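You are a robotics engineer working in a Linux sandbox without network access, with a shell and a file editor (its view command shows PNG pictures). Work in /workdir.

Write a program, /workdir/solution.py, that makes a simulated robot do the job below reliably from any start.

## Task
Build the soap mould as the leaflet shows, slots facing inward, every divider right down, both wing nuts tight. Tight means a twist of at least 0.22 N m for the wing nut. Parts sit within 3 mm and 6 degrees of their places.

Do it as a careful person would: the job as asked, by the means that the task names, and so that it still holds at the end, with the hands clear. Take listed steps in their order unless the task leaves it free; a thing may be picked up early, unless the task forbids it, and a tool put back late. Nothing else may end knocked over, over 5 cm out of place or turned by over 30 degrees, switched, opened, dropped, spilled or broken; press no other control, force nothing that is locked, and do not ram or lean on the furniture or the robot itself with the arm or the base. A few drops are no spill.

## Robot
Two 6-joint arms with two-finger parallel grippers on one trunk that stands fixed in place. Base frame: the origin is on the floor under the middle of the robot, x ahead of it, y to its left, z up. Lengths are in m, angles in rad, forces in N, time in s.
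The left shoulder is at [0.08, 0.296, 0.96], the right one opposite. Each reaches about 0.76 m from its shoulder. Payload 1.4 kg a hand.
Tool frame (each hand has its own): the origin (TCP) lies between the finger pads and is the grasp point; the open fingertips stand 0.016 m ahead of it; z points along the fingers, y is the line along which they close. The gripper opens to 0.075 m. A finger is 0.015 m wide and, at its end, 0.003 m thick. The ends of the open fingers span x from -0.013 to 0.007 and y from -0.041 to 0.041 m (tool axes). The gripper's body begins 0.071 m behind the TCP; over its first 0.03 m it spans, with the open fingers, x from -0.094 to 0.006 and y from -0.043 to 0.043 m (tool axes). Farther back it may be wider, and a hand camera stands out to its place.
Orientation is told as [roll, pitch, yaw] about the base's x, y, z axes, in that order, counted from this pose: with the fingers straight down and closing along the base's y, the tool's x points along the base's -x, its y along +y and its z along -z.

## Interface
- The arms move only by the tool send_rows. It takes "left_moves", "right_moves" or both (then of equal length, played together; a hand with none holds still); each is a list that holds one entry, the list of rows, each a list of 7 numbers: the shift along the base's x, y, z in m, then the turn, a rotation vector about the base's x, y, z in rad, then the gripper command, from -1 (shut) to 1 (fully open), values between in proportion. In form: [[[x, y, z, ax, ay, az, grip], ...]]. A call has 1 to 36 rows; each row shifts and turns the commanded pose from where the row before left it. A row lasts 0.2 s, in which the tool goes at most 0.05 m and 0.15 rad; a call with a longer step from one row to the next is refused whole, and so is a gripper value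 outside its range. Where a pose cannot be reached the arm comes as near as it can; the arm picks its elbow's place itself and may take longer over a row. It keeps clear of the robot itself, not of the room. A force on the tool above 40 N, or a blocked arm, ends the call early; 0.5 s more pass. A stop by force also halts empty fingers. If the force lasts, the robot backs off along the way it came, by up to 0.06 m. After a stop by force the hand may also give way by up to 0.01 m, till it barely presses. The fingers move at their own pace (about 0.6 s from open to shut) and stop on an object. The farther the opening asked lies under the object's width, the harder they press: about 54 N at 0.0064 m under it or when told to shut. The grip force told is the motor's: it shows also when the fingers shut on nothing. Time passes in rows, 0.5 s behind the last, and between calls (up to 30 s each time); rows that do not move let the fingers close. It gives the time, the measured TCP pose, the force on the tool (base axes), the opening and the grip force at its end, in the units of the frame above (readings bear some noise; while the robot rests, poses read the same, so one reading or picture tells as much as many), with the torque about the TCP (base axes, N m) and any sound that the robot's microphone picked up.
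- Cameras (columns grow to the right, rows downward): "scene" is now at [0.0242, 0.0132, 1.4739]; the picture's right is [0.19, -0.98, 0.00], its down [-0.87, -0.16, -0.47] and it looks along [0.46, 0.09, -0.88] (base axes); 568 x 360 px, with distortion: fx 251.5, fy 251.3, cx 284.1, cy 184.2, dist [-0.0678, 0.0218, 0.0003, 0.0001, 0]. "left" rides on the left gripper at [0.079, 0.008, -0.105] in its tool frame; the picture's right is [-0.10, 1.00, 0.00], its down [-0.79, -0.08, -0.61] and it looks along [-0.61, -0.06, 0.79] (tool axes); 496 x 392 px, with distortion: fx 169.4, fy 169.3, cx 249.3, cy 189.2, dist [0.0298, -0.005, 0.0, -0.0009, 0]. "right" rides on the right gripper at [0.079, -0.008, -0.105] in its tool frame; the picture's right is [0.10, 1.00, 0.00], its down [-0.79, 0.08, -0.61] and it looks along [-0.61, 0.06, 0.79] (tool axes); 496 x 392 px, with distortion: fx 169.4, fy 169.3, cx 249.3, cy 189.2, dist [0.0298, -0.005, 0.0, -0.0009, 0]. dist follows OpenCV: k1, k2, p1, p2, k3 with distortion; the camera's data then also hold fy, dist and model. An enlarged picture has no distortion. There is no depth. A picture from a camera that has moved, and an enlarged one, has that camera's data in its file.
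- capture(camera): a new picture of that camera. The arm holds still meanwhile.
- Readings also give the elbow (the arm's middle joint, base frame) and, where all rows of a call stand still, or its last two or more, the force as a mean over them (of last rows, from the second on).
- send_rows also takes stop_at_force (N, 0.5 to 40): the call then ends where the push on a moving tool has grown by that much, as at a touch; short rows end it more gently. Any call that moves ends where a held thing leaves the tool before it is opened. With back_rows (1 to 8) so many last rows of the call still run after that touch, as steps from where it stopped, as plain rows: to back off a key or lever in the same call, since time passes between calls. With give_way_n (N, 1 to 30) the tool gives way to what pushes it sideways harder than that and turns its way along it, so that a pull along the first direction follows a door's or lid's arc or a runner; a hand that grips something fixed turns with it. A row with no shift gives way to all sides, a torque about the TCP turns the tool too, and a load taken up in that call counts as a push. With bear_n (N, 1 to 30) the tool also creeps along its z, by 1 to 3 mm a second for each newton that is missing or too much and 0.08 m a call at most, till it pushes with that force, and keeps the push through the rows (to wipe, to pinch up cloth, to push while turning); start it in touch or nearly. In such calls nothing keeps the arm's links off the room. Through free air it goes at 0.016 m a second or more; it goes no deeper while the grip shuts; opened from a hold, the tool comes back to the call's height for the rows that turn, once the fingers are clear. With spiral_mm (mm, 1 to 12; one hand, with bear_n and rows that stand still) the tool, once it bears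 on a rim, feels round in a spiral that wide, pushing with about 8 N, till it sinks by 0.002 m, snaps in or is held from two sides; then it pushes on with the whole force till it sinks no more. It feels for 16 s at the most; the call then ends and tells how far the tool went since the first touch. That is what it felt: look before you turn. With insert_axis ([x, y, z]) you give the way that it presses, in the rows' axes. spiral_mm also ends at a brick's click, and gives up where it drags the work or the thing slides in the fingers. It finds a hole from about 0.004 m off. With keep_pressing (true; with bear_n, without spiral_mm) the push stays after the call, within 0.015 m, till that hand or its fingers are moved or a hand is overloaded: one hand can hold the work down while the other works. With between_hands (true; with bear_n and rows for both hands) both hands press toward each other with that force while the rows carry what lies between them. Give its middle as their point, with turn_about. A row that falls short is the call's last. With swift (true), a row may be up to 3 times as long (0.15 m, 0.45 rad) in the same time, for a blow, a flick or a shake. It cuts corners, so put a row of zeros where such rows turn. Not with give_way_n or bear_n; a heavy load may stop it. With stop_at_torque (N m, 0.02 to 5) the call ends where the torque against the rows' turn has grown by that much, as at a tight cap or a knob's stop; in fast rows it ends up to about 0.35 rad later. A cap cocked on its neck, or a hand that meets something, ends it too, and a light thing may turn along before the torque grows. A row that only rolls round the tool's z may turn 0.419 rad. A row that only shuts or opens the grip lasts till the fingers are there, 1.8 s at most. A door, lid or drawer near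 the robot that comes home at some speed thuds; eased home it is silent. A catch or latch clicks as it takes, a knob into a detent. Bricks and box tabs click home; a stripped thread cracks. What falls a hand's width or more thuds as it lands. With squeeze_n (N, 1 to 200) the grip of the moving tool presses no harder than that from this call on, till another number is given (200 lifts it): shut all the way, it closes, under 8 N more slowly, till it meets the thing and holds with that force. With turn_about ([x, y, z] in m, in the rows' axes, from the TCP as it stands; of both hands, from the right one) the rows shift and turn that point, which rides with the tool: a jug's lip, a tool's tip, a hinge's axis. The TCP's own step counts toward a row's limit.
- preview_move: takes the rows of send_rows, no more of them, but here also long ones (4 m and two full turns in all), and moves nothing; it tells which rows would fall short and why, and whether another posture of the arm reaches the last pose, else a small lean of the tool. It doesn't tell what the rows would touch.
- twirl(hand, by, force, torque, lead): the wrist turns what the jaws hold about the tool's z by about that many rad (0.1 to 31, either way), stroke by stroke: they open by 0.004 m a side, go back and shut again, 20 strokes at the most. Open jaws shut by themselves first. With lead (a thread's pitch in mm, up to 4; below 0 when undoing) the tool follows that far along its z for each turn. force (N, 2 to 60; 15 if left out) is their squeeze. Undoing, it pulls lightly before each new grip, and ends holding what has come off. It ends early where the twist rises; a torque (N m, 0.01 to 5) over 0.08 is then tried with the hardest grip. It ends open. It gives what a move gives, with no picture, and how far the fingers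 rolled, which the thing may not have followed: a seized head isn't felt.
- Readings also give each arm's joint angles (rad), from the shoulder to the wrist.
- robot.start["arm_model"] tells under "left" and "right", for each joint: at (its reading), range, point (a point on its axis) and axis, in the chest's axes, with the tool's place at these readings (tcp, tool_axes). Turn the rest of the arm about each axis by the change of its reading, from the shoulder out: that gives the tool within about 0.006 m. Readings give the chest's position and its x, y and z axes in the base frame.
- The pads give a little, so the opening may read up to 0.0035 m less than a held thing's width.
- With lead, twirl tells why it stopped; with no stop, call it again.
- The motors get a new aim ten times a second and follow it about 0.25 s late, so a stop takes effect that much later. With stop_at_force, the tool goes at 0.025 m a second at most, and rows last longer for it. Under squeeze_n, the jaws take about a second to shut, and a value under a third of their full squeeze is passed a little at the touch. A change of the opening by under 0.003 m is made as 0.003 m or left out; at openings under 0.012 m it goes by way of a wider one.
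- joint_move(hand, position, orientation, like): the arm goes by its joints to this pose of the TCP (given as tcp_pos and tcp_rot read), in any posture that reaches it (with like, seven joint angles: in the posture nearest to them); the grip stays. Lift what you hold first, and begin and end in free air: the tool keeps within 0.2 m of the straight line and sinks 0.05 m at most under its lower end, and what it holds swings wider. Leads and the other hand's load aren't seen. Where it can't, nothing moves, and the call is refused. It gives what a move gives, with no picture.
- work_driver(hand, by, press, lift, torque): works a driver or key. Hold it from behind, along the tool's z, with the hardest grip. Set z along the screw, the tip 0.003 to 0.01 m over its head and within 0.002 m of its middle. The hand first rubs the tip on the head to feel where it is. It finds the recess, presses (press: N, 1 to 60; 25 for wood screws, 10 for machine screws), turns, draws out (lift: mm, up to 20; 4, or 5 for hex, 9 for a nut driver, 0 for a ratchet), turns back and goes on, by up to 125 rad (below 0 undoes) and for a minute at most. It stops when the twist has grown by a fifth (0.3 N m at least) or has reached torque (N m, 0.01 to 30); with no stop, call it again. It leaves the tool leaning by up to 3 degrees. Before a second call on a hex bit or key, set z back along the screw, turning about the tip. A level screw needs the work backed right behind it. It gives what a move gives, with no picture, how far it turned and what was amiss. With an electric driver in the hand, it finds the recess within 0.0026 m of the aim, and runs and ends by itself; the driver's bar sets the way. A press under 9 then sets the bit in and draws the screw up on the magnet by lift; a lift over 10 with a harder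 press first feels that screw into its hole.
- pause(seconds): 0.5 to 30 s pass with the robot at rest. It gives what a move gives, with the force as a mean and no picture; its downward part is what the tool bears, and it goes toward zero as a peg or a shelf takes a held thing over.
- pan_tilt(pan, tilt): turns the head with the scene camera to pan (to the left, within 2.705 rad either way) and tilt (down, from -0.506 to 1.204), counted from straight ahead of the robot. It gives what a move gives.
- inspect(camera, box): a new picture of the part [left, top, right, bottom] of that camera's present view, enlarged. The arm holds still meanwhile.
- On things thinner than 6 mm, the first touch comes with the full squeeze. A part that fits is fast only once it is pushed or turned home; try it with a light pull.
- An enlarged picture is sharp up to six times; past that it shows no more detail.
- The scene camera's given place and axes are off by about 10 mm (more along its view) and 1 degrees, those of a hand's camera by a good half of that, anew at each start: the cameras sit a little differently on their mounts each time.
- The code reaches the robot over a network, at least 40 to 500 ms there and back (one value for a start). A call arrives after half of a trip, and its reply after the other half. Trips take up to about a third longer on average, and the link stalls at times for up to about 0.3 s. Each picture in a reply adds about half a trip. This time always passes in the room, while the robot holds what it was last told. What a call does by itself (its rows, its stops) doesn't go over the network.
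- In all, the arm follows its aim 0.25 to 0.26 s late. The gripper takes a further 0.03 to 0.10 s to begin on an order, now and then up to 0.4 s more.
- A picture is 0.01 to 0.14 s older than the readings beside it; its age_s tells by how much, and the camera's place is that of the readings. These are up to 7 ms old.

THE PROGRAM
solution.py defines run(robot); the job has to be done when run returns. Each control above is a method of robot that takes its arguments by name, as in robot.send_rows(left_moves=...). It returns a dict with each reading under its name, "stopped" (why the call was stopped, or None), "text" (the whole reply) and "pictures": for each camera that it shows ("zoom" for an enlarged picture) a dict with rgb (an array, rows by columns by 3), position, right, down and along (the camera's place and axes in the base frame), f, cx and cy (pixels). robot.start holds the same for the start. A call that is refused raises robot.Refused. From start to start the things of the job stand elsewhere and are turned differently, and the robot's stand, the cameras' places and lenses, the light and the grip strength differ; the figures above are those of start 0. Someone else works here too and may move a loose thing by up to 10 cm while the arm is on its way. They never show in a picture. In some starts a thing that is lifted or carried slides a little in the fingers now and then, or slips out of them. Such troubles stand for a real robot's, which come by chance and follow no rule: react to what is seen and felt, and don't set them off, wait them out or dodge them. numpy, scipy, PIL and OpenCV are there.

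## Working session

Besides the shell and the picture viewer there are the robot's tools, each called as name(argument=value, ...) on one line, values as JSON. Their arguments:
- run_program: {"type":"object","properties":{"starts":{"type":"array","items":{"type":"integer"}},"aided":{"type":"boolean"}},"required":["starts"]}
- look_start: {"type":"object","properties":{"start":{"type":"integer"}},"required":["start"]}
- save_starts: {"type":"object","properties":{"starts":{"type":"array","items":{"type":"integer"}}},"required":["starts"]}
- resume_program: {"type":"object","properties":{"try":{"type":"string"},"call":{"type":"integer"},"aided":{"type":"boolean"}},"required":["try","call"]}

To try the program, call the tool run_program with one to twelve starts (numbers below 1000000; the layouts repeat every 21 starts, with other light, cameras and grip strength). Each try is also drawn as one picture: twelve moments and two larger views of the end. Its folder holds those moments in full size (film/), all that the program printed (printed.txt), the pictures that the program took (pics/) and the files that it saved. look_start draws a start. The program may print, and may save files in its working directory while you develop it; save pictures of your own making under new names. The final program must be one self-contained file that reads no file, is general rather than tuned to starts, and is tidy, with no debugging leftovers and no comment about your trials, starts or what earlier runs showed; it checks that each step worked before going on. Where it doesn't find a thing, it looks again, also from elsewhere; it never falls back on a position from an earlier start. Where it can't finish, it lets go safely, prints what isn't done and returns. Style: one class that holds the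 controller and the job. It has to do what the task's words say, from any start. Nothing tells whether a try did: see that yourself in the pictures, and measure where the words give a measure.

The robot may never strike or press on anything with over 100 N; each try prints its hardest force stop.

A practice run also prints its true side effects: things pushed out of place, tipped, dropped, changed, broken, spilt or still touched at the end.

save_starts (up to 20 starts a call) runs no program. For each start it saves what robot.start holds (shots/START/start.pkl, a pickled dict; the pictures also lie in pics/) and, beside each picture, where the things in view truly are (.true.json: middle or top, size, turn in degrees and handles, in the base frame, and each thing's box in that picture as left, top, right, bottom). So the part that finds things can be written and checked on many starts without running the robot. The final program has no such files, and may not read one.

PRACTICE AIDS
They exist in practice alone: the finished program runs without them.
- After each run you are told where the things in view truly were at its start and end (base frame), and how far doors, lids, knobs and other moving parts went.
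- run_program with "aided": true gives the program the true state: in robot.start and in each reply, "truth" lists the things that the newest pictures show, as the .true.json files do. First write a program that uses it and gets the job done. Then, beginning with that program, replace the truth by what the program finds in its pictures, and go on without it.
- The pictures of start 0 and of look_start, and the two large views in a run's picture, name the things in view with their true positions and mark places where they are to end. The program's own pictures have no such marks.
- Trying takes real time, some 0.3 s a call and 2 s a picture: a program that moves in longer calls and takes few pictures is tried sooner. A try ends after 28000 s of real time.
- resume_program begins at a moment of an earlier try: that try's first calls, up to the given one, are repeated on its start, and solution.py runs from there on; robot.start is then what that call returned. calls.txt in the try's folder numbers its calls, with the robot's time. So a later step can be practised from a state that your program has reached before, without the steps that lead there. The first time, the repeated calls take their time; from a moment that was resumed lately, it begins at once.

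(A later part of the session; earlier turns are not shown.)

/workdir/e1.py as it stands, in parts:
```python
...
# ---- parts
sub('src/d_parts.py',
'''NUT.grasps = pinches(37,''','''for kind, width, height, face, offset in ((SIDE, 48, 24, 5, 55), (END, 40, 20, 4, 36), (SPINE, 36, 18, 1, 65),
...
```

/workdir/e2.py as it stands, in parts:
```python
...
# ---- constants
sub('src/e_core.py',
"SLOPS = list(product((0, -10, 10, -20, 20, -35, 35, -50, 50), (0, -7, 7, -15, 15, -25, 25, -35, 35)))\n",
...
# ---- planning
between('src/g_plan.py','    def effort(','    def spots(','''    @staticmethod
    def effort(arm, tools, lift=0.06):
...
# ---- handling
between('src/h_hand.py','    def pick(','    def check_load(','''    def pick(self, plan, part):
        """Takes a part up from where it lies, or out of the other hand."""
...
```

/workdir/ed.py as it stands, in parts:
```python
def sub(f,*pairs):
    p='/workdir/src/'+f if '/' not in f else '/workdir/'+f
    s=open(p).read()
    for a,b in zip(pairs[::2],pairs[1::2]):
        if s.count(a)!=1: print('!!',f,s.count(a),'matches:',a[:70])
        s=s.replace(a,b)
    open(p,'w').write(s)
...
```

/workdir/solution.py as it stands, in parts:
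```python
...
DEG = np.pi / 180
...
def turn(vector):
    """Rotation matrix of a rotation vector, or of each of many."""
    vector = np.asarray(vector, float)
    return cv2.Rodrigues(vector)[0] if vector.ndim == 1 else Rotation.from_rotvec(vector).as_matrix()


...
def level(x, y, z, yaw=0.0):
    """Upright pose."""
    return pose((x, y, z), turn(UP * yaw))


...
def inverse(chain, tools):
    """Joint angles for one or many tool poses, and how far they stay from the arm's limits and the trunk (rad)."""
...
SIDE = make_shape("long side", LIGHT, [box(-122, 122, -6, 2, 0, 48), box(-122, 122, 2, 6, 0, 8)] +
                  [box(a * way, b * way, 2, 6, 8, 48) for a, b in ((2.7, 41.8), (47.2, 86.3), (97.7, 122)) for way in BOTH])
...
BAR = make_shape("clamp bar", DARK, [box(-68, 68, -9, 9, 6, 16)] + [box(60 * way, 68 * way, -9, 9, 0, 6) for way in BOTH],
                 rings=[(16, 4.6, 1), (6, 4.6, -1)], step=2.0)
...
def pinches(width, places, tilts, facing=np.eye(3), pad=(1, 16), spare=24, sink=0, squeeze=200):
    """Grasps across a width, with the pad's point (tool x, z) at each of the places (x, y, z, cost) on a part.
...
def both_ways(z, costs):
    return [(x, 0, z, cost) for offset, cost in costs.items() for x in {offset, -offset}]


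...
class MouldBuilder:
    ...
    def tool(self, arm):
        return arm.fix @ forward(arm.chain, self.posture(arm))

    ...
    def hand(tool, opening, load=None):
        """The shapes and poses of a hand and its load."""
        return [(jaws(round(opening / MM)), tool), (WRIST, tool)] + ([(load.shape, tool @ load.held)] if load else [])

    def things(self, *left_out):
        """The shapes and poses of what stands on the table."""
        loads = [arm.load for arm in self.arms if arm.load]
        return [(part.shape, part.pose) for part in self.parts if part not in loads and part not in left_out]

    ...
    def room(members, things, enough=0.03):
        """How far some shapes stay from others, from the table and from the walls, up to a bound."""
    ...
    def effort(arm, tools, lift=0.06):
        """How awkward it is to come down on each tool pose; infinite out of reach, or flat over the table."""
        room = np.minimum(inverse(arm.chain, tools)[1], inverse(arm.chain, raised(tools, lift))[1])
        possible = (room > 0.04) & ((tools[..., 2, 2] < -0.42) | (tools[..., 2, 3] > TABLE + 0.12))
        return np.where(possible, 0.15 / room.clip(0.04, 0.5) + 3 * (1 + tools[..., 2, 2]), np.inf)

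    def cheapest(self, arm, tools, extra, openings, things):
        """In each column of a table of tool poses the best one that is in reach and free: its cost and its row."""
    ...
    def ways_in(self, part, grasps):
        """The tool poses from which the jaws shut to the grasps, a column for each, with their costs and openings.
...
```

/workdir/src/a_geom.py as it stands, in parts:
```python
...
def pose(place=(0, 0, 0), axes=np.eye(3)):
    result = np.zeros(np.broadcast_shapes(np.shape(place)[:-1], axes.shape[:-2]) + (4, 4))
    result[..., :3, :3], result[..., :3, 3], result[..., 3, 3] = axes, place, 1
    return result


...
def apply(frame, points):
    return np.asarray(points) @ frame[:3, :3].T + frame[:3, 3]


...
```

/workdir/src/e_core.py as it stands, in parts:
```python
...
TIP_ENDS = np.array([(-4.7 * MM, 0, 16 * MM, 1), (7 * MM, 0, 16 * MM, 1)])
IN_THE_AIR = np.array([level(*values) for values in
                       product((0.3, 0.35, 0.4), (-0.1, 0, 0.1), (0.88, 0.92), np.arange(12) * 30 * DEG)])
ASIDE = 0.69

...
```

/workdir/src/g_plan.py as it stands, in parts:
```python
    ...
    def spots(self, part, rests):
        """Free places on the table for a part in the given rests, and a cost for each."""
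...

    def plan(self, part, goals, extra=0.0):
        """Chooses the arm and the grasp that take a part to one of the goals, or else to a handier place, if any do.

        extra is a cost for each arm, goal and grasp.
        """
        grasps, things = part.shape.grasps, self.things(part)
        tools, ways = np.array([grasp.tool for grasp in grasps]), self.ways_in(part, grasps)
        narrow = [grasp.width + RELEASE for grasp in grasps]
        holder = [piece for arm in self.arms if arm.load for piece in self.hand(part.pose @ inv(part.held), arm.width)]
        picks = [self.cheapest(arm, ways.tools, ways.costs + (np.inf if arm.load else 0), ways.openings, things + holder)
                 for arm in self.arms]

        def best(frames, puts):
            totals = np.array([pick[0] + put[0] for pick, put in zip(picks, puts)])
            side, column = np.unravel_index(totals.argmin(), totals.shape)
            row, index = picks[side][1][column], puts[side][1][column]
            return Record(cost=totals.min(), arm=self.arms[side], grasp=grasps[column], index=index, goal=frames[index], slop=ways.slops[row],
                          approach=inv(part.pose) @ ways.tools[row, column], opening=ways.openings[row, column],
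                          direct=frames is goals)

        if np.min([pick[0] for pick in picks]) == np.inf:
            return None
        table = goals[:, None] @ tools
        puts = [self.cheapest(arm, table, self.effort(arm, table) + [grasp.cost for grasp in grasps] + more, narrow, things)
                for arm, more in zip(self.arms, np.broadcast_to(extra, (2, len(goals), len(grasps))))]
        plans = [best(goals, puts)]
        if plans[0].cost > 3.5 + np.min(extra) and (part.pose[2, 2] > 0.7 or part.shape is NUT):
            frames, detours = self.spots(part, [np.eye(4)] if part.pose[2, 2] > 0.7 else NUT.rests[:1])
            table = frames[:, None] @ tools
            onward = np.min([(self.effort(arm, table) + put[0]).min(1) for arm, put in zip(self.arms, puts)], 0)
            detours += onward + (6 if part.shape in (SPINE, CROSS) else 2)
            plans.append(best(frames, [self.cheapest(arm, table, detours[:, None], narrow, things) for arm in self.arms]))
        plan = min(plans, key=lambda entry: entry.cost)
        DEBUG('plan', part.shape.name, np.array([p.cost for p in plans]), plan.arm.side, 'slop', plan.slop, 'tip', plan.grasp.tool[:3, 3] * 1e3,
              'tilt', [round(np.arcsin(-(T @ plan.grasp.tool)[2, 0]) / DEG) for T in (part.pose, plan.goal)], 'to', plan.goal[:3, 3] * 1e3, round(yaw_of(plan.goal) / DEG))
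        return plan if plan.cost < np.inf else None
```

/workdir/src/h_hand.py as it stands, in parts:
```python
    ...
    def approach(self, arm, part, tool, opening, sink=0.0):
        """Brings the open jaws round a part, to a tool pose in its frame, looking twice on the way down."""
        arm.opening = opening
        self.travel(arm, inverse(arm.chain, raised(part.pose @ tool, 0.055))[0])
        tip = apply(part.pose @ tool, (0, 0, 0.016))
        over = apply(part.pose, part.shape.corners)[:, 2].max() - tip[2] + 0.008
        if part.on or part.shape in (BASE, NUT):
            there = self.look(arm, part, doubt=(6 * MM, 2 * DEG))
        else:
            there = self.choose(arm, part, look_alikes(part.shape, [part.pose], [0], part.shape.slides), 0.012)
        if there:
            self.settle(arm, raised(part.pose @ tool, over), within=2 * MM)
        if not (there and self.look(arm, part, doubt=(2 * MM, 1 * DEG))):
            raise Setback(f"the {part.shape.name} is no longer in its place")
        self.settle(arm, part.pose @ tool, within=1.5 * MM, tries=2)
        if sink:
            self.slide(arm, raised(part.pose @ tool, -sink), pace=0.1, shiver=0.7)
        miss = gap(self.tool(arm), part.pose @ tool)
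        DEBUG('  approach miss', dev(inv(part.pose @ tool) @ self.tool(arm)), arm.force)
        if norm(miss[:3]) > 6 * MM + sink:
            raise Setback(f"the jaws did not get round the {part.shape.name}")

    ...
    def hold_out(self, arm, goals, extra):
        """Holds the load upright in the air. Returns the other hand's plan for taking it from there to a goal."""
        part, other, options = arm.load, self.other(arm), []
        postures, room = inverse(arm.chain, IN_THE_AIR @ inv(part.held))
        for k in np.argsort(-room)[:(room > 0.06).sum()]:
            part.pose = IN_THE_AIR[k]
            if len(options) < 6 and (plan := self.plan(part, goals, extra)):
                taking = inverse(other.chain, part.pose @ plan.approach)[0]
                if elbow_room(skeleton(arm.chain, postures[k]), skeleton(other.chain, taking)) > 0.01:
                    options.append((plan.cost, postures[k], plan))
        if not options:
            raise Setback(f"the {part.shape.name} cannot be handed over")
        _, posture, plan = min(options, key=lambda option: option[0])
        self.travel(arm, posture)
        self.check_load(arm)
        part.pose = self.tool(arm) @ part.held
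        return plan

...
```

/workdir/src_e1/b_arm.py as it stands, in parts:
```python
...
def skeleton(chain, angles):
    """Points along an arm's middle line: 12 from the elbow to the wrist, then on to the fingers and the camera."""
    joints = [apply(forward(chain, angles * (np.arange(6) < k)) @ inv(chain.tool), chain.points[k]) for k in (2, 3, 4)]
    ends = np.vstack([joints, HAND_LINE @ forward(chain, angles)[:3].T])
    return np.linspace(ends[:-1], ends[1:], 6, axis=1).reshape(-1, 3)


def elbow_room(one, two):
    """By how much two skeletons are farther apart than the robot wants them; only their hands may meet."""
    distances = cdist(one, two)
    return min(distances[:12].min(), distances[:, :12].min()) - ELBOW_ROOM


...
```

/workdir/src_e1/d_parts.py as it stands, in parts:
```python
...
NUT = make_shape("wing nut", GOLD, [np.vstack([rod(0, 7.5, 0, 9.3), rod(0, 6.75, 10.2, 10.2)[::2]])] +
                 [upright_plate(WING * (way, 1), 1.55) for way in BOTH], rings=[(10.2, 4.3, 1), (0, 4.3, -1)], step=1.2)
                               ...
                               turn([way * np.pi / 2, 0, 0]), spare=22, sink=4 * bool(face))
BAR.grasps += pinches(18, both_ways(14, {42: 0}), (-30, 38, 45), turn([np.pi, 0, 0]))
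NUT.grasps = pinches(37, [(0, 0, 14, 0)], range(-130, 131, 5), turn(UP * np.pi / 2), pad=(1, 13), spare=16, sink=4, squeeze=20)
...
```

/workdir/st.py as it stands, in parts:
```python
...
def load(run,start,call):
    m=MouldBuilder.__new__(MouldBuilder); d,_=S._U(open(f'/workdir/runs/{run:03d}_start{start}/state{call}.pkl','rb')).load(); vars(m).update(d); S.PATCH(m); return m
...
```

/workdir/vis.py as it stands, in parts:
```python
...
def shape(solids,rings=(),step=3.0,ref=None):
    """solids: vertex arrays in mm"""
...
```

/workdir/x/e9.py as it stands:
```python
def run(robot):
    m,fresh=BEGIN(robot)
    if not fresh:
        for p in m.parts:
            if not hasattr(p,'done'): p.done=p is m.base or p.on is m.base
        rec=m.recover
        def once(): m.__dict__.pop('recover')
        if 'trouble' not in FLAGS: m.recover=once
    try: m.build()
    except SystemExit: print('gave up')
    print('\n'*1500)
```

```bash
cd /workdir && cat > t_p.py <<'EOF'
from st import *
import solution as S
m=load(40,19,611); arm=m.arms[0]
print(arm.chain.limits/DEG)
for tilt in (-45,-30,30,38,45,55):
  g=pinches(18,[(42,0,14,0)],[tilt],turn([np.pi,0,0]))
  for z in (0.88,0.92,0.96,1.0,1.05,1.1):
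    F=np.array([level(*v) for v in product((0.3,0.35,0.4,0.45),(-0.1,0,0.1),[z],np.arange(12)*30*DEG)])
    T=F[:,None]@np.array([x.tool for x in g]); q,room=inverse(arm.chain,T); e=m.effort(arm,T)
    k=np.unravel_index(room.argmax(),room.shape)
    print(tilt,z,(room>0.06).sum(),np.isfinite(e).sum(),room.max().round(2),F[k[0]][:2,3],(q[k]/DEG).round(),round(m.room(m.hand(T[k],0.02),[],0.2),3))
EOF
python3 t_p.py; grep -A12 "saved trouble call 578" runs/040_start19/printed.txt | cut -c1-160; grep -E "choose|scores" runs/040_start19/printed.txt | tail -4
```

```text
[[ -63.94  148.06]
 [ -87.91  118.09]
 [ -88.25   84.75]
 [ -87.8    88.2 ]
 [ -86.83   89.17]
 [-115.37  120.63]]
-45 0.88 0 0 -0.62 [ 0.45 -0.1 ] [ -56.   98.  -35. -123.   36.   46.] -0.022
-45 0.92 0 0 -0.62 [ 0.45 -0.1 ] [ -42.   79.   -3. -123.  -13.  -13.] 0.018
-45 0.96 0 0 -0.54 [ 0.45 -0.1 ] [ -33.  107.  -76. -117.  -45.  -85.] 0.058
-45 1.0 0 0 -0.44 [ 0.45 -0.1 ] [ -33.  103.  -76. -113.  -45.  -85.] 0.098
-45 1.05 0 0 -0.35 [ 0.45 -0.1 ] [ -33.   97.  -76. -108.  -45.  -85.] 0.148
-45 1.1 0 0 -0.28 [ 0.45 -0.1 ] [ -58.   92.  -76. -104.   45.   87.] 0.198
-30 0.88 0 0 -0.47 [ 0.45 -0.1 ] [ -39.  121.  -76. -115.  -23.  -47.] -0.064
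-30 0.92 0 0 -0.54 [ 0.45 -0.1 ] [ -53.  110.  -61. -119.   24.   49.] -0.024
-30 0.96 0 0 -0.63 [ 0.45 -0.1 ] [ -53.   97.  -43. -124.   24.   49.] 0.016
-30 1.0 0 0 -0.57 [ 0.4 -0.1] [ -59.  107.  -76. -121.   30.   89.] 0.056
-30 1.05 0 0 -0.41 [ 0.45 -0.1 ] [ -37.  102.  -76. -111.  -30.  -82.] 0.106
-30 1.1 0 0 -0.32 [ 0.45 -0.1 ] [ -37.   96.  -76. -106.  -30.  -82.] 0.156
30 0.88 0 0 -0.49 [ 0.35 -0.1 ] [ -53.  126.  -76. -115.  -17.  147.] -0.109
30 0.92 0 0 -0.49 [ 0.45 -0.1 ] [ -38.  121.  -76. -116.  -23.  132.] -0.069
30 0.96 0 0 -0.39 [ 0.4 -0.1] [ -51.  116.  -76. -110.   23. -134.] -0.029
30 1.0 0 0 -0.45 [ 0.4 -0.1] [ -51.  105.  -61. -114.   23. -134.] 0.011
30 1.05 0 0 -0.32 [ 0.45 -0.1 ] [-45. 106. -76. -98. -21. 139.] 0.061
30 1.1 0 0 -0.32 [ 0.45 -0.1 ] [ -45.   94.  -62. -100.  -21.  139.] 0.111
38 0.88 0 0 -0.47 [ 0.45 -0.1 ] [ -36.  125.  -76. -114.  -30.  132.] -0.099
38 0.92 0 0 -0.37 [ 0.4 -0.1] [ -53.  120.  -76. -109.   29. -134.] -0.059
38 0.96 0 0 -0.34 [ 0.45 -0.1 ] [ -43.  115.  -76. -101.  -27.  140.] -0.019
38 1.0 0 0 -0.34 [ 0.45 -0.1 ] [ -43.  104.  -63. -103.  -27.  140.] 0.021
38 1.05 0 0 -0.34 [ 0.45 -0.1 ] [ -43.   90.  -45. -107.  -27.  140.] 0.071
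38 1.1 0 0 -0.29 [ 0.45 -0.1 ] [ -42.  100.  -76. -104.  -37.  105.] 0.121
45 0.88 0 0 -0.35 [ 0.4 -0.1] [ -55.  124.  -76. -107.   35. -135.] -0.085
45 0.92 0 0 -0.36 [ 0.45 -0.1 ] [-41. 118. -76. -99. -32. 141.] -0.045
45 0.96 0 0 -0.36 [ 0.45 -0.1 ] [ -41.  102.  -52. -107.  -32.  141.] -0.005
45 1.0 0 0 -0.38 [ 0.45 -0.1 ] [ -41.   92.  -39. -109.  -32.  141.] 0.035
45 1.05 0 0 -0.35 [ 0.45 -0.1 ] [ -40.  104.  -76. -108.  -44.  104.] 0.085
45 1.1 0 0 -0.26 [ 0.45 -0.1 ] [ -40.   99.  -76. -103.  -44.  104.] 0.135
55 0.88 0 0 -0.42 [ 0.45 -0.1 ] [ -39.  110.  -54. -104.  -39.  145.] -0.06
55 0.92 0 0 -0.42 [ 0.45 -0.1 ] [ -39.   98.  -38. -109.  -39.  145.] -0.02
55 0.96 0 0 -0.42 [ 0.45 -0.1 ] [ -39.   89.  -28. -109.  -39.  145.] 0.02
55 1.0 0 0 -0.42 [ 0.45 -0.1 ] [ -39.   81.  -21. -108.  -39.  145.] 0.06
55 1.05 0 0 -0.31 [ 0.45 -0.1 ] [ -37.  102.  -76. -106.  -54.  103.] 0.11
55 1.1 0 0 -0.25 [ 0.45 -0.1 ] [ -54.   97.  -76. -102.   55. -100.] 0.16
== saved trouble call 578 t 1051.9
located base [0.37] [368.87  12.21 740.  ] 93
located divider block [0.59] [ 470. -306.  740.] -73
located clamp bar [0.73 0.57 0.77] [426. 350. 756.] -25
located wing nut [0.48 0.39 0.39] [ 331.29 -204.42  747.57] 151
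located wing nut [0.47 0.42 0.28] [352.74 302.09 747.57] 33
  scores [893.]
#156 choose l BASE z1.6 1.00/177 0.98/146 0.97/125 0.90/114 0.96/166 0.98/230 0.99/169 0.98/165 1.00/126 0.95/131 shift [-1.  -1.9 -1.9] fix [-0.8  0.2  0. ]
  scores [911.]
#157 choose l BASE z1.8 1.00/179 0.98/144 0.96/126 0.90/120 0.95/165 0.99/234 1.00/172 0.98/166 1.00/126 0.97/132 shift [ 0.1 -0.1 -0. ] fix [ 0.1 -0.  -0. ]
== saved stock call 611 t 1098.9
  scores [102.  50.  10.]
#158 choose l BAR z2.2 0.97/207 shift [-0.3  0.8 -0.1] fix [ 1.3 -0.2  0. ]
  scores [102.  50.   7.]
#162 choose l BAR z2.3 0.98/209 shift [1.4 0.7 0. ] fix [ 1.4 -0.3  0. ]
  scores [114.  77.  63.  60.  54.  48.  34.  33.]
#163 choose l BAR z1.8 1.00/214 shift [-0.1 -0.  -0.1] fix [ 0.1 -0.2  0. ]
```

```bash
cd /workdir && python3 - <<'EOF'
from ed import *
sub('e_core.py',"""IN_THE_AIR = np.array([level(*values) for values in
                       product((0.3, 0.35, 0.4), (-0.1, 0, 0.1), (0.88, 0.92), np.arange(12) * 30 * DEG)])
""","""IN_THE_AIR = np.array([level(*values) @ pose(axes=turn([0, slope * DEG, 0])) for slope, *values in
                       product((0, 44), (0.3, 0.35, 0.4), (-0.1, 0, 0.1), (0.88, 0.92), np.arange(12) * 30 * DEG)])
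""")
sub('h_hand.py',"""        for k in np.argsort(-room)[:(room > 0.06).sum()]:
""","""        for k in sorted(np.flatnonzero(room > 0.06), key=lambda each: -room[each] - 2 * IN_THE_AIR[each, 2, 2]):
""",
"Holds the load upright in the air.","Holds the load in the air, top side up.")
EOF
python3 build.py x/e9.py; export OMP_NUM_THREADS=1; python3 t_plan.py
```

```text
== 10 [ 0.68 -0.37  0.75] [0. 0. 1.] -95.0 base [ 0.47 -0.06]
APPROACH right cross divider [ 0.58 -0.36  0.8 ] z [ 0.12 -0.01 -0.99] x [-0.09 -1.   -0.  ] 0.0296 0.0 tip rel [-1.    0.73 40.04]
0.287184476852417
== 17 [0.71 0.19 0.74] [-0.  0.  1.] -105.51738998392587 base [ 0.37 -0.  ]
APPROACH left clamp bar [0.73 0.19 0.76] z [ 0.63 -0.11 -0.77] x [-0.16 -0.99 -0.  ] 0.0 0.003 tip rel [-7.85 28.27  4.8 ]
0.2051382064819336
== 11 [0.71 0.35 0.76] [ 0.  0. -1.] -107.4657138320633 base [0.47 0.06]
plan clamp bar [inf] left slop [0 0] tip [ 8.87  0.   23.36] tilt [30, -30] to [300.   0. 880.] 60
APPROACH left clamp bar [0.74 0.36 0.76] z [ 0.64  0.05 -0.77] x [-0.08  1.   -0.  ] 0.0 0.003 tip rel [-16.96 -34.06  11.2 ]
1.0456874370574951
== 19 [0.43 0.35 0.76] [ 0.  0. -1.] -24.644008269906323 base [0.37 0.01]
plan clamp bar [inf] left slop [0 0] tip [ 8.87  0.   23.36] tilt [30, -30] to [300.   0. 880.] 60
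APPROACH left clamp bar [0.49 0.35 0.76] z [-0. -0. -1.] x [-0.8  0.6 -0. ] 0.0 0.003 tip rel [ 55.61 -22.5   11.2 ]
1.1189255714416504
plan clamp bar [inf] left slop [0 0] tip [ 8.87  0.   23.36] tilt [30, -30] to [300.   0. 880.] 60Traceback (most recent call last):
  File "/workdir/t_plan.py", line 17, in <module>
    plan=m.plan(part,IN_THE_AIR); plan.arm.load=part; part.held=inv(plan.grasp.tool); plan.arm.width=plan.grasp.width
                                  ^^^^^^^^
AttributeError: 'NoneType' object has no attribute 'arm'
```

```bash
cd /workdir && cat > t_p.py <<'EOF'
from st import *
import solution as S
m=load(40,19,611); arm=m.arms[0]
part=[p for p in m.parts if p.shape is BAR and not p.done][0]
ways=m.ways_in(part,BAR.grasps)
c,r=m.cheapest(arm,ways.tools,ways.costs,ways.openings,m.things(part))
print(c[-12:])
for g in BAR.grasps[-12:]:
    T=IN_THE_AIR@g.tool; q,room=inverse(arm.chain,T); e=m.effort(arm,T); k=e.argmin()
    print(g.tool[:3,3]*1e3,g.tool[:3,2],(room>0.06).sum(),np.isfinite(e).sum(),e.min().round(2),round(m.room(m.hand(T[k],0.028),m.things(part),0.2),3), round(m.room(m.hand(part.pose@g.tool,0.042),m.things(part),0.2),4))
EOF
python3 t_p.py
```

```text
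[8.29 3.32 5.3  5.48  inf  inf 2.03 1.18 3.89 6.62  inf  inf]
[50.87 -0.    0.64] [-0.5   0.    0.87] 0 0 inf -0.064 0.0112
[32.94 -0.    0.78] [0.62 0.   0.79] 0 0 inf -0.099 -0.0017
[31.39 -0.    1.98] [0.71 0.   0.71] 0 0 inf -0.085 -0.0022
[33.13 -0.    0.64] [0.5  0.   0.87] 0 0 inf -0.064 0.0112
[51.06 -0.    0.78] [-0.62  0.    0.79] 0 0 inf -0.099 -0.0017
[52.61 -0.    1.98] [-0.71  0.    0.71] 0 0 inf -0.085 -0.0022
[-33.13  -0.     0.64] [-0.5   0.    0.87] 0 0 inf -0.064 0.0112
[-51.06  -0.     0.78] [0.62 0.   0.79] 0 0 inf -0.099 -0.0017
[-52.61  -0.     1.98] [0.71 0.   0.71] 0 0 inf -0.085 -0.0022
[-50.87  -0.     0.64] [0.5  0.   0.87] 0 0 inf -0.064 0.0112
[-32.94  -0.     0.78] [-0.62  0.    0.79] 0 0 inf -0.099 -0.0017
[-31.39  -0.     1.98] [-0.71  0.    0.71] 0 0 inf -0.085 -0.0022
```

```bash
cd /workdir && cat > t_p.py <<'EOF'
from st import *
import solution as S
m=load(40,19,611); arm,oth=m.arms
part=[p for p in m.parts if p.shape is BAR and not p.done][0]
gs=pinches(18, both_ways(14, {42: 0}), (-30,), turn([np.pi, 0, 0]))
up=np.array([g.tool for g in BAR.grasps[:90]])
for slope in (45,55,65):
 for z in (0.88,0.94,1.0,1.06):
  out=[]
  for x in (0.3,0.35,0.4,0.45,0.5):
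    F=np.array([level(*v)@pose(axes=turn([0,slope*DEG,0])) for v in product([x],(-0.15,-0.1,0,0.1),[z],np.arange(24)*15*DEG)])
    room=np.max([inverse(arm.chain,F@g.tool)[1] for g in gs],0); e=m.effort(oth,F[:,None]@up).min(1)
    ok=(room>0.08)&np.isfinite(e)
    out.append(f'{ok.sum():3d} {room[ok].max() if ok.any() else 0:.2f} {e[ok].min() if ok.any() else 0:.1f}')
  print(slope,z,' | '.join(out))
gs=pinches(48,[(55,5,24,0)],(0,),turn([np.pi/2,0,0])); up=np.array([g.tool for g in SIDE.grasps[:126]])
for z in (0.88,0.94,1.0,1.06):
  out=[]
  for x in (0.3,0.35,0.4,0.45,0.5):
    F=np.array([level(*v) for v in product([x],(-0.15,-0.1,0,0.1),[z],np.arange(24)*15*DEG)])
    room=inverse(arm.chain,F@gs[0].tool)[1]; e=m.effort(oth,F[:,None]@up).min(1)
    ok=(room>0.08)&np.isfinite(e)
    out.append(f'{ok.sum():3d} {room[ok].max() if ok.any() else 0:.2f} {e[ok].min() if ok.any() else 0:.1f}')
  print(z,' | '.join(out))
EOF
python3 t_p.py
```

```text
45 0.88   0 0.00 0.0 |   0 0.00 0.0 |   0 0.00 0.0 |   0 0.00 0.0 |   2 0.10 0.7
45 0.94   0 0.00 0.0 |   0 0.00 0.0 |   0 0.00 0.0 |   0 0.00 0.0 |   2 0.17 0.9
45 1.0   1 0.08 3.9 |   0 0.00 0.0 |   1 0.10 2.7 |   1 0.16 3.4 |   2 0.20 1.3
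45 1.06   4 0.31 2.0 |   4 0.24 1.9 |   3 0.19 1.9 |   3 0.21 1.9 |   2 0.32 2.0
55 0.88   0 0.00 0.0 |   2 0.10 0.4 |   5 0.18 0.4 |   8 0.29 0.4 |   7 0.41 0.6
55 0.94   9 0.25 0.6 |  10 0.30 0.6 |   7 0.37 0.6 |   6 0.45 0.7 |   7 0.51 0.9
55 1.0  11 0.42 0.8 |   9 0.47 0.8 |   8 0.49 0.8 |   7 0.52 1.1 |   5 0.47 1.2
55 1.06  10 0.48 1.0 |   8 0.61 1.3 |   7 0.57 1.3 |   6 0.52 1.7 |   5 0.47 1.8
65 0.88  15 0.38 0.5 |  19 0.47 0.5 |  18 0.52 0.5 |  12 0.54 0.5 |  10 0.60 0.6
65 0.94  17 0.41 0.6 |  17 0.47 0.6 |  13 0.61 0.6 |   9 0.56 0.7 |   7 0.51 0.9
65 1.0  14 0.49 0.8 |  13 0.62 0.8 |  10 0.63 0.9 |   8 0.63 1.0 |   6 0.47 1.1
65 1.06  11 0.56 1.0 |  11 0.65 1.0 |   9 0.63 1.2 |   7 0.63 1.6 |   6 0.47 1.7
0.88   0 0.00 0.0 |   1 0.10 0.6 |   1 0.11 0.5 |   5 0.23 0.5 |  15 0.27 0.5
0.94   3 0.21 0.8 |   5 0.21 0.7 |   6 0.30 0.7 |  14 0.33 0.7 |  20 0.43 0.7
1.0   7 0.30 1.1 |   7 0.39 1.0 |  13 0.40 1.0 |  18 0.46 1.0 |  20 0.52 1.0
1.06   3 0.19 1.6 |   5 0.31 1.4 |  10 0.45 1.3 |  12 0.53 1.3 |  12 0.53 1.3
```

```bash
cd /workdir && python3 - <<'EOF'
from ed import *
sub('e_core.py',"product((0, 44), (0.3, 0.35, 0.4), (-0.1, 0, 0.1), (0.88, 0.92),","product((0, 57), (0.38, 0.44, 0.5), (-0.1, 0, 0.1), (0.92, 0.97),")
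sub('d_parts.py',"(-30, 38, 45), turn([np.pi, 0, 0])","[-30], turn([np.pi, 0, 0])")
sub('g_plan.py',"and (part.pose[2, 2] > 0.7 or part.shape is NUT):","and goals is not IN_THE_AIR:",
"self.spots(part, [np.eye(4)] if part.pose[2, 2] > 0.7 else NUT.rests[:1])","self.spots(part, NUT.rests[:1] if part.shape is NUT and part.pose[2, 2] < 0.7 else [np.eye(4)])")
sub('h_hand.py',"over = apply(part.pose, part.shape.corners)[:, 2].max() - tip[2] + 0.008","over = min(apply(part.pose, part.shape.corners)[:, 2].max() - tip[2] + 0.008, 0.065)")
EOF
python3 build.py x/e9.py; export OMP_NUM_THREADS=1; python3 t_plan.py; grep -B3 -A3 "slipped" runs/040_start19/printed.txt | cut -c1-150
```

```text
== 10 [ 0.68 -0.37  0.75] [0. 0. 1.] -95.0 base [ 0.47 -0.06]
APPROACH right cross divider [ 0.58 -0.36  0.8 ] z [ 0.12 -0.01 -0.99] x [-0.09 -1.   -0.  ] 0.0296 0.0 tip rel [-1.    0.73 40.04]
0.23285174369812012
== 17 [0.71 0.19 0.74] [-0.  0.  1.] -105.51738998392587 base [ 0.37 -0.  ]
APPROACH left clamp bar [0.73 0.19 0.76] z [ 0.63 -0.11 -0.77] x [-0.16 -0.99 -0.  ] 0.0 0.003 tip rel [-7.85 28.27  4.8 ]
0.17069792747497559
== 11 [0.71 0.35 0.76] [ 0.  0. -1.] -107.4657138320633 base [0.47 0.06]
APPROACH left clamp bar [0.74 0.36 0.76] z [ 0.64  0.05 -0.77] x [-0.08  1.   -0.  ] 0.0 0.003 tip rel [-16.96 -34.06  11.2 ]
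0.14832496643066406
== 19 [0.43 0.35 0.76] [ 0.  0. -1.] -24.644008269906323 base [0.37 0.01]
plan clamp bar [12.44] left slop [-35   0] tip [33.13 -0.    0.64] tilt [-30, 87] to [ 500. -100.  970.] -90
APPROACH left clamp bar [0.46 0.34 0.76] z [ 0.25 -0.43 -0.87] x [ 0.44 -0.75  0.5 ] 0.07 0.0 tip rel [40.59  1.72 13.65]
0.9833476543426514
plan clamp bar [15.48] left slop [-20   0] tip [-50.87  -0.     0.64] tilt [-30, 87] to [ 500. -100.  970.] -60
plan clamp bar [inf inf] left slop [0 0] tip [ 8.87  0.   23.36] tilt [-87, -30] to [369.84 -99.75 796.  ] -179
plan clamp bar [inf inf] left slop [0 0] tip [ 8.87  0.   23.36] tilt [-87, -30] to [369.84 -99.75 796.  ] -179
plan clamp bar [5.31 8.14] right slop [0 0] tip [ 1.  0. 26.] tilt [-57, 0] to [369.84 -99.75 796.  ] 1
plan clamp bar [inf inf] left slop [0 0] tip [ 8.87  0.   23.36] tilt [-87, -30] to [369.84 -99.75 796.  ] -179
plan clamp bar [inf inf] left slop [0 0] tip [ 8.87  0.   23.36] tilt [-87, -30] to [369.84 -99.75 796.  ] -179
plan clamp bar [inf inf] left slop [0 0] tip [ 8.87  0.   23.36] tilt [-87, -30] to [369.84 -99.75 796.  ] -179
plan clamp bar [inf inf] left slop [0 0] tip [ 8.87  0.   23.36] tilt [-87, -30] to [369.84 -99.75 796.  ] -179
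plan clamp bar [5.38 8.35] right slop [0 0] tip [ 1.  0. 26.] tilt [-57, 0] to [369.84 -99.75 796.  ] 1
plan clamp bar [inf inf] left slop [0 0] tip [ 8.87  0.   23.36] tilt [-87, -30] to [369.84 -99.75 796.  ] -179
plan clamp bar [inf inf] left slop [0 0] tip [ 8.87  0.   23.36] tilt [-87, -30] to [369.84 -99.75 796.  ] -179
plan clamp bar [inf inf] left slop [0 0] tip [ 8.87  0.   23.36] tilt [-87, -30] to [369.84 -99.75 796.  ] -179
plan clamp bar [inf inf] left slop [0 0] tip [ 8.87  0.   23.36] tilt [-87, -30] to [369.84 -99.75 796.  ] -179
plan clamp bar [inf inf] left slop [0 0] tip [ 8.87  0.   23.36] tilt [-87, -30] to [369.84 -99.75 796.  ] -179
plan clamp bar [5.28 8.  ] right slop [0 0] tip [-1.  0. 26.] tilt [57, 0] to [369.84 -99.75 796.  ] -179
plan clamp bar [5.34 8.32] right slop [0 0] tip [ 1.  0. 26.] tilt [-57, 0] to [369.84 -99.75 796.  ] 1
plan clamp bar [5.64 8.91] right slop [0 0] tip [ 1.  0. 26.] tilt [-57, 0] to [369.84 -99.75 796.  ] 1
plan clamp bar [inf inf] left slop [0 0] tip [ 8.87  0.   23.36] tilt [-87, -30] to [369.84 -99.75 796.  ] -179
plan clamp bar [inf inf] left slop [0 0] tip [ 8.87  0.   23.36] tilt [-87, -30] to [369.84 -99.75 796.  ] -179
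plan clamp bar [inf inf] left slop [0 0] tip [ 8.87  0.   23.36] tilt [-87, -30] to [369.84 -99.75 796.  ] -179
plan clamp bar [inf inf] left slop [0 0] tip [ 8.87  0.   23.36] tilt [-87, -30] to [369.84 -99.75 796.  ] -179
plan clamp bar [inf inf] left slop [0 0] tip [ 8.87  0.   23.36] tilt [-87, -30] to [369.84 -99.75 796.  ] -179
plan clamp bar [inf inf] left slop [0 0] tip [ 8.87  0.   23.36] tilt [-87, -30] to [369.84 -99.75 796.  ] -179
plan clamp bar [5.28 8.01] right slop [0 0] tip [-1.  0. 26.] tilt [57, 0] to [369.84 -99.75 796.  ] -179
travel [-32.58  29.57  36.07 -71.19 -57.29  -4.68]
42.309598207473755
== 18 [ 0.21 -0.42  0.75] [-0.  1.  0.] -161.3213004212036 base [ 0.35 -0.  ]
APPROACH right wing nut [ 0.19 -0.43  0.76] z [-0.34  0.26 -0.91] x [-0.08  0.95  0.3 ] 0.0 0.003 tip rel [30.29 -1.62  2.05]
0.09554553031921387
  width 0.0169 0.018000000000000002
#155 load l BAR z2.8 0.94/153 shift [0. 0. 0.] fix [0. 0. 0.] held [-0.2  0.  -0.  -0.4 -0.1 -0.3]
  LAG call 578 left [0. 0. 0.] q [-4. 30.  7. 47. -4. 14.] stopped in row 6 (left hand): the held thing left the tool; the commanded pose is now the m
Setback: the clamp bar slipped out of the jaws.
  in build > work > fit_in > insert > lower > line_up > travel > glide > send call 578 t 1051.9
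== saved trouble call 578 t 1051.9
located base [0.37] [368.87  12.21 740.  ] 93
```

```bash
cd /workdir && python3 - <<'EOF'
from ed import *
sub('g_plan.py',"""        holder = [piece for arm in self.arms if arm.load for piece in self.hand(part.pose @ inv(part.held), arm.width)]
        picks = [self.cheapest(arm, ways.tools, ways.costs + (np.inf if arm.load else 0), ways.openings, things + holder)
                 for arm in self.arms]
""","""        picks = [self.cheapest(arm, ways.tools, ways.costs + barred, ways.openings, things + holder)
                 for arm in self.arms for barred, holder in [self.beside_holder(arm, part, ways.tools[0])]]
""",
"    def plan(",'''    def beside_holder(self, arm, part, tools):
        """If a part is in a hand: which of an arm's tool poses that rules out, as costs, and the holding hand."""
        other = self.other(arm)
        if not other.load:
            return np.inf if arm.load else 0, []
        holding = part.pose @ inv(part.held)
        bones = skeleton(other.chain, inverse(other.chain, holding)[0])
        rooms = np.array([elbow_room(skeleton(arm.chain, posture), bones) for posture in inverse(arm.chain, tools)[0]])
        return np.where((rooms > 0.01) & (tools[:, 2, 2] < -0.6), 0, np.inf), self.hand(holding, other.width)

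    def plan(''')
sub('h_hand.py',"""        part, other, options = arm.load, self.other(arm), []
""","""        part, options = arm.load, []
""",
"""                taking = inverse(other.chain, part.pose @ plan.approach)[0]
                if elbow_room(skeleton(arm.chain, postures[k]), skeleton(other.chain, taking)) > 0.01:
                    options.append((plan.cost, postures[k], plan))
""","""                options.append((plan.cost, postures[k], plan))
""","len(options) < 6","len(options) < 5")
EOF
python3 build.py x/e9.py; export OMP_NUM_THREADS=1; python3 t_plan.py | tail -11; cat > x/resume.txt <<'EOF'
039 10 425
040 17 535
040 19 578 trouble
040 18 578 trouble
EOF
```

```text
plan clamp bar [15.48] left slop [-20   0] tip [-50.87  -0.     0.64] tilt [-30, 87] to [ 500. -100.  970.] -60
plan clamp bar [5.83 8.14] right slop [0 0] tip [-1.79  0.   25.93] tilt [-47, 10] to [369.84 -99.75 796.  ] 1
plan clamp bar [5.95 8.35] right slop [0 0] tip [-1.79  0.   25.93] tilt [-47, 10] to [369.84 -99.75 796.  ] 1
plan clamp bar [5.77 8.  ] right slop [0 0] tip [-1.79  0.   25.93] tilt [-47, 10] to [369.84 -99.75 796.  ] 1
plan clamp bar [5.88 8.32] right slop [0 0] tip [-1.79  0.   25.93] tilt [-47, 10] to [369.84 -99.75 796.  ] 1
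plan clamp bar [6.66 9.12] right slop [0 0] tip [-1.79  0.   25.93] tilt [-47, 10] to [369.84 -99.75 796.  ] 1
travel [-28.29  37.45  21.64 -65.4  -61.57  -5.55]
10.212867259979248
== 18 [ 0.21 -0.42  0.75] [-0.  1.  0.] -161.3213004212036 base [ 0.35 -0.  ]
APPROACH right wing nut [ 0.19 -0.43  0.76] z [-0.34  0.26 -0.91] x [-0.08  0.95  0.3 ] 0.0 0.003 tip rel [30.29 -1.62  2.05]
0.08896899223327637
```

resume_program(try="040_start19", call=578, aided=true)

```text
start 19: the program ran to its end; ended at 3163 s after 1079 calls; force stops 0; side effects: none; picture: runs/044_start19/film.png
truly, at the start (base frame, m): mould base middle [0.51, 0.016, 0.784], turned -90.0 degrees; long mould side middle [0.55, 0.499, 0.764], turned 163.0 degrees; short mould end middle [0.592, 0.252, 0.76], turned -59.0 degrees; clamp bar middle [0.343, 0.203, 0.748], turned 107.0 degrees; long mould side middle [0.458, 0.317, 0.764], turned 93.0 degrees; short mould end middle [0.319, 0.34, 0.76], turned -137.0 degrees; clamp bar middle [0.699, 0.34, 0.748], turned 44.0 degrees; long divider middle [0.519, -0.288, 0.764], turned -70.0 degrees; cross divider middle [0.423, -0.323, 0.773], turned -70.0 degrees; cross divider middle [0.455, -0.311, 0.773], turned -70.0 degrees; cross divider middle [0.487, -0.3, 0.773], turned -70.0 degrees; wing nut middle [0.361, -0.016, 0.747], turned 110.0 degrees; wing nut middle [0.334, -0.2, 0.747], turned 157.0 degrees; divider block middle [0.471, -0.306, 0.747], turned -70.0 degrees
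truly, at the end (base frame, m): mould base middle [0.368, 0.007, 0.784], turned -89.0 degrees; long mould side middle [0.315, 0.006, 0.778], turned -89.0 degrees; short mould end middle [0.37, -0.085, 0.782], turned 1.0 degrees; clamp bar middle [0.366, 0.118, 0.804], turned 92.0 degrees; long mould side middle [0.421, 0.009, 0.778], turned 91.0 degrees; short mould end middle [0.367, 0.099, 0.782], turned -179.0 degrees; clamp bar middle [0.37, -0.102, 0.804], turned 91.0 degrees; long divider middle [0.368, 0.007, 0.78], turned 91.0 degrees; cross divider middle [0.369, -0.037, 0.789], turned 1.0 degrees; cross divider middle [0.368, 0.007, 0.789], turned 1.0 degrees; cross divider middle [0.367, 0.052, 0.789], turned 1.0 degrees; wing nut middle [0.366, 0.117, 0.822], turned -173.0 degrees; wing nut middle [0.36, -0.244, 0.747], turned -151.0 degrees; divider block middle [0.468, -0.307, 0.747], turned -71.0 degrees; leaflet middle [0.731, -0.059, 0.873], turned -88.0 degrees
 [ 0.1 -0.2 -0.1 -0.3 -0.4  0.6]
  put [-3.6  0.3  0.1  0.1  0.3 -0.5] [-2.4  0.6  4.5]
#234 look r NUT z6.0 0.73/151 shift [-0.3 -0.2  0.6] fix [-1.9  0.1  0. ]
plan wing nut [ inf 5.03] right slop [0 0] tip [ 0. 13. 13.] tilt [2, 0] to [ 364.83 -248.36  747.57] -150
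#235 look r NUT z5.9 0.73/150 shift [-0.5 -0.6 -0.2] fix [-1.6  0.1  0. ]
#236 look r NUT z5.9 0.78/155 shift [ 1.  -0.2 -0.3] fix [ 0.4 -0.   0. ]
  approach miss [-1.   2.9  2.7 -0.4 -0.2  0.2] [ 1.4  0.8 -0.2]
  width 0.037 0.037
#237 load r NUT z6.0 0.65/134 shift [0. 0. 0.] fix [0. 0. 0.] held [ 0.  -0.4 -0.6 -0.7 -1.3  0.4]
#238 load r NUT z5.9 0.70/140 shift [0. 0. 0.] fix [0. 0. 0.] held [ 0.1 -0.3 -0.1 -0.3 -0.3  0.5]
  put [-2.9  0.4  0.1 -0.   0.1 -0.2] [0.2 0.3 4.9]
#239 look r NUT z5.9 0.62/139 shift [-0.5 -0.4 -0.6] fix [-1.9  0.1  0. ]
Setback: no grasp takes the wing nut to its place.
  in build > work > fasten > start_nut > set_aside > fetch call 1657 t 3162.2
== saved trouble call 1657 t 3162.2
gave up
```

resume_program(try="040_start17", call=535, aided=true)

```text
start 17: the program ran to its end; ended at 2185 s after 557 calls; force stops 0; side effects: none; picture: runs/045_start17/film.png
truly, at the start (base frame, m): mould base middle [0.536, -0.064, 0.784], turned -95.0 degrees; long mould side middle [0.319, 0.219, 0.764], turned 104.0 degrees; short mould end middle [0.481, 0.375, 0.76], turned 79.0 degrees; clamp bar middle [0.338, -0.104, 0.748], turned 13.0 degrees; long mould side middle [0.413, 0.275, 0.764], turned 85.0 degrees; short mould end middle [0.55, 0.124, 0.76], turned 30.0 degrees; clamp bar middle [0.707, 0.195, 0.748], turned 165.0 degrees; long divider middle [0.614, -0.374, 0.764], turned -117.0 degrees; cross divider middle [0.524, -0.327, 0.773], turned -117.0 degrees; cross divider middle [0.554, -0.343, 0.773], turned -117.0 degrees; cross divider middle [0.584, -0.358, 0.773], turned -117.0 degrees; wing nut middle [0.383, -0.23, 0.747], turned 127.0 degrees; wing nut middle [0.341, -0.329, 0.747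], turned 82.0 degrees; divider block middle [0.569, -0.35, 0.747], turned -117.0 degrees
truly, at the end (base frame, m): mould base middle [0.371, -0.001, 0.784], turned -86.0 degrees; long mould side middle [0.424, 0.003, 0.778], turned 94.0 degrees; short mould end middle [0.365, 0.09, 0.782], turned -176.0 degrees; clamp bar middle [0.378, -0.112, 0.804], turned -85.0 degrees; long mould side middle [0.318, -0.006, 0.778], turned -86.0 degrees; short mould end middle [0.378, -0.093, 0.782], turned 4.0 degrees; clamp bar middle [0.363, 0.108, 0.804], turned -86.0 degrees; long divider middle [0.371, -0.001, 0.78], turned -86.0 degrees; cross divider middle [0.374, -0.045, 0.789], turned -176.0 degrees; cross divider middle [0.371, -0.001, 0.789], turned 4.0 degrees; cross divider middle [0.368, 0.044, 0.789], turned 5.0 degrees; wing nut middle [0.363, 0.108, 0.828], turned 60.0 degrees; wing nut middle [0.379, -0.111, 0.822], turned 75.0 degrees; divider block middle [0.567, -0.349, 0.747], turned -118.0 degrees; leaflet middle [0.787, -0.131, 0.873], turned -88.0 degrees
   0.1 -0. ] fix [-0.  0. -0.]
  lead inf
located divider block [0.45] [ 558. -358.  740.] -121
  scores [234. 234.]
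#112 choose r BLOCK z2.3 0.98/465 shift [4.4 5.2 2. ] fix [ 0.6 -0.3  0.1]
  scores [225. 225. 225. 225.]
#113 choose r BLOCK z2.7 0.99/463 shift [-0. -0.  0.] fix [-0.1 -0.2  0.1]
  lead inf
== saved stock call 1076 t 2141.9
#114 look l BASE z1.5 0.99/160 0.98/95 0.71/98 0.85/98 0.97/47 0.91/152 0.92/60 0.00/0 0.97/167 0.00/0 0.90/119 0.00/0 0.60/114 shift [-7.2 -1.3 -0.5] fix [ 2.8 -0.2  0.2]
  watch [184 196 196 167 167 141 141 141 130 130 159 160 139  95  95] [ 0.41 -0.25  1.03]
  bar felt [-0.7 -0.2 -2.7 -0.3 -0.2 -0.1] [-1.5  2.5  6. ]
#115 look l NUT z4.2 0.00/17 1.00/12 0.00/0 0.00/0 0.00/0 0.86/19 0.00/0 0.00/0 0.96/130 0.00/0 0.88/93 0.00/0 0.39/60 shift [ 1.6 -0.3  0.4] fix [ 0.  0. -0.]
  nut 15.12 90 width 0.0
Setback: the jaws did not shut on the wing nut.
  in build > work > fasten > take_nut call 1092 t 2184.4
== saved trouble call 1092 t 2184.4
gave up
```

```bash
cd /workdir; ls runs | tail -3; cat s.py
```

```text
043_start18
044_start19
045_start17
"""compact log: python3 s.py RUN [START] [pattern]"""
import sys,glob,re
for d in sorted(sum((glob.glob(f'runs/{int(r):03d}_start*') for r in (range(int(sys.argv[1].split('-')[0]),int(sys.argv[1].split('-')[-1])+1))),[])):
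    L=open(d+'/printed.txt').read().split('\n'); out=[]; tries=0; picks=0; dr=0
    for l in L:
        if l.startswith('  from'): tries+=1
        if l.startswith('plan'): picks+=1
        if l.startswith('  dragged'): dr+=1
        m=re.match(r'== saved (.*) call (\d+)',l)
        if m:
            out.append(f"{''.join(w[0] for w in m[1].split())}{m[2]}:{picks}p{tries}t"+(f'{dr}d' if dr else '')); tries=picks=dr=0
        if l.startswith(('Setback','  in ','Not done','The mould','gave up','Nothing')) or 'Error' in l: out.append('\n    '+l[:170].replace('build > work > ','')+'\n    '*l.startswith('  in'))
    print(d[5:],' '.join(out))
```

```bash
cd /workdir; python3 s.py 44-45; grep -nE "bar felt|  nut |twist|  at |Setback|== saved|dragged" runs/045_start17/printed.txt | cut -c1-130 | head -120
```

```text
044_start19 s627:0p0t cb681:6p2t 
    Setback: the wing nut slipped out of the jaws. 
      in fasten > start_nut > set_aside > fetch > pick > slide > glide > send call 838 t 1542.8
     t838:8p0t s883:0p0t wn1078:1p1t 
    Setback: no grasp takes the wing nut to its place. 
      in fasten > start_nut > set_aside > fetch call 1229 t 2413.2
     t1229:8p0t s1269:0p0t 
    Setback: no grasp takes the wing nut to its place. 
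      in fasten > start_nut > set_aside > fetch call 1435 t 2772.5
     t1435:8p0t s1475:0p0t 
    Setback: no grasp takes the wing nut to its place. 
      in fasten > start_nut > set_aside > fetch call 1657 t 3162.2
     t1657:8p0t 
    gave up
045_start17 s535:0p0t 
    Setback: the jaws did not shut on the clamp bar. 
      in fit_in > fetch > pick call 561 t 1039.4
     t561:1p0t1d s608:0p0t cb666:2p2t wn874:2p1t 
    Setback: the jaws did not shut on the wing nut. 
      in fasten > take_nut call 986 t 1987.9
     t986:3p1t s1023:0p0t 
    Setback: the jaws did not shut on the wing nut. 
      in fasten > take_nut call 1039 t 2085.3
     t1039:0p0t s1076:0p0t 
    Setback: the jaws did not shut on the wing nut. 
      in fasten > take_nut call 1092 t 2184.4
     t1092:0p0t 
    gave up
2:== saved stock call 535 t 988.9
12:  dragged clamp bar left [-80.   0.   0.] [-72.62   0.59   0.  ] [ 5.3 -0.4  0.2]
24:Setback: the jaws did not shut on the clamp bar.
26:== saved trouble call 561 t 1039.4
57:== saved stock call 608 t 1116.1
84:  at [ 1.   0.4 16.2 -0.1  0.1 -0. ] [ 0.1 -0.4  0.6]
87:  at [ 0.5 -0.3  8.1 -0.5 -0.1 -0. ] [ 2.3 -0.3  7.9]
92:  at [ 0.6 -0.2  0.2 -0.1  0.   0. ] [0.7 0.  1.1]
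95:  at [ 0.5 -0.  -0.1 -0.4 -0.   0.1] [-0.3  0.6  4.3]
98:  at [ 0.4  0.5 -0.4  0.2  0.  -0. ] [-0.5 -0.4 -1.7]
99:== saved clamp bar call 666 t 1225.4
124:  at [ 0.5  0.1  8.6 -0.2  0.2  0.3] [-3.  -2.4  0.3]
127:  at [ 0.3 -0.1  8.5 -0.4  0.1  0.3] [-0.4  0.1  5.4]
130:  at [  0.1   1.1   8.1  -0.1  -0.4 -89. ] [3.2 1.3 2.3]
131:  bar felt [-0.  -0.8 -1.8  0.7 -0.2  0.1] [-2.1 -1.   5.3]
133:  nut 8.03 91 width 0.0136
136:  at [ -0.3   1.5   7.7  -0.5   0.2 -89. ] [1.8 0.6 1.6]
138:  nut 7.58 91 width 0.0136
141:  at [ -0.3   1.3   7.1  -0.    1.  -89.1] [-4.8 -1.8  1.3]
143:  nut 6.96 91 width 0.0136
146:  at [ -0.2   2.2   6.7  -0.3   0.3 -88.7] [1.3 0.2 2. ]
148:  nut 6.48 91 width 0.0136
151:  at [ -0.5   3.4   6.8  -0.2   1.3 -88.9] [1.5 0.9 1.3]
153:  nut 6.47 91 width 0.0136
156:  at [ -0.4   3.5   6.1  -0.6   0.6 -88.9] [-3.1 -2.6  1.4]
158:  nut 6.06 91 width 0.0136
161:  at [ -0.2   2.8   5.   -0.8   0.6 -89.1] [ 2.  -0.2  1.2]
163:  nut 5.14 91 width 0.0136
166:  at [ -0.2   3.4   4.6  -0.9  -0.  -89.5] [2.6 0.7 0.9]
168:  nut 4.76 90 width 0.0136
171:  at [ -0.1   3.5   4.1  -0.2   0.5 -89.6] [4.7 2.  0.3]
173:  nut 4.34 90 width 0.0136
176:  at [ -0.3   2.9   3.   -1.    0.  -89.3] [-2.1 -0.9  0.1]
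178:  nut 3.23 91 width 0.0136
181:  at [ -0.4   3.5   2.7  -1.2  -0.1 -88.4] [0.8 1.5 0.4]
183:  nut 2.78 92 width 0.0136
186:  at [ -0.3   4.2   2.4  -0.    0.2 -88.1] [2.8 2.1 0.4]
188:  nut 2.42 93 width 0.0136
189:  twist 76 0.083 friction 0.07 lag 1.9
190:  twist 68 0.123 friction 0.07 lag 1.9
191:  twist 60 0.123 friction 0.07 lag 2.0
192:  twist 52 0.213 friction 0.07 lag 2.7
193:  twist 44 0.187 friction 0.07 lag 2.5
194:  twist 36 0.177 friction 0.07 lag 2.2
195:  twist 28 0.343 friction 0.07 lag 2.6
199:  at [ 2.5  1.5  2.1 -0.4  1.  23.5] [-2.7 -2.2  0. ]
200:== saved wing nut call 874 t 1736.1
234:  at [ 0.4  0.7  8.1 -0.1 -0.1 -0. ] [3.3 3.8 1.4]
237:  at [ 0.4  0.2  8.3 -0.5 -0.3 -0. ] [-2.7 -4.1  0.3]
240:  bar felt [-0.4  0.  -3.4 -0.1 -0.  -0.1] [ 1.4 -3.2  6. ]
242:  nut 8.5 26 width 0.0136
245:  at [  3.8   0.4  10.    2.   -0.2 -89.2] [ 2.6 -2.3  2.1]
247:  nut 9.54 90 width 0.0136
250:  at [  1.2   3.6  11.3   1.3   0.4 -89.1] [-0.6  2.2  0.7]
252:  nut 11.07 90 width 0.0136
255:  at [  3.4   3.   15.6   1.4   0.4 -89.5] [ 1.3 -1.6  1.5]
257:  nut 15.4 90 width 0.0
258:Setback: the jaws did not shut on the wing nut.
260:== saved trouble call 986 t 1987.9
273:== saved stock call 1023 t 2042.8
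276:  bar felt [ 0.1 -0.3 -2.8 -0.1 -0.2 -0.2] [-4.6  2.7  6.5]
278:  nut 15.15 90 width 0.0
279:Setback: the jaws did not shut on the wing nut.
281:== saved trouble call 1039 t 2085.3
294:== saved stock call 1076 t 2141.9
297:  bar felt [-0.7 -0.2 -2.7 -0.3 -0.2 -0.1] [-1.5  2.5  6. ]
299:  nut 15.12 90 width 0.0
300:Setback: the jaws did not shut on the wing nut.
302:== saved trouble call 1092 t 2184.4
```

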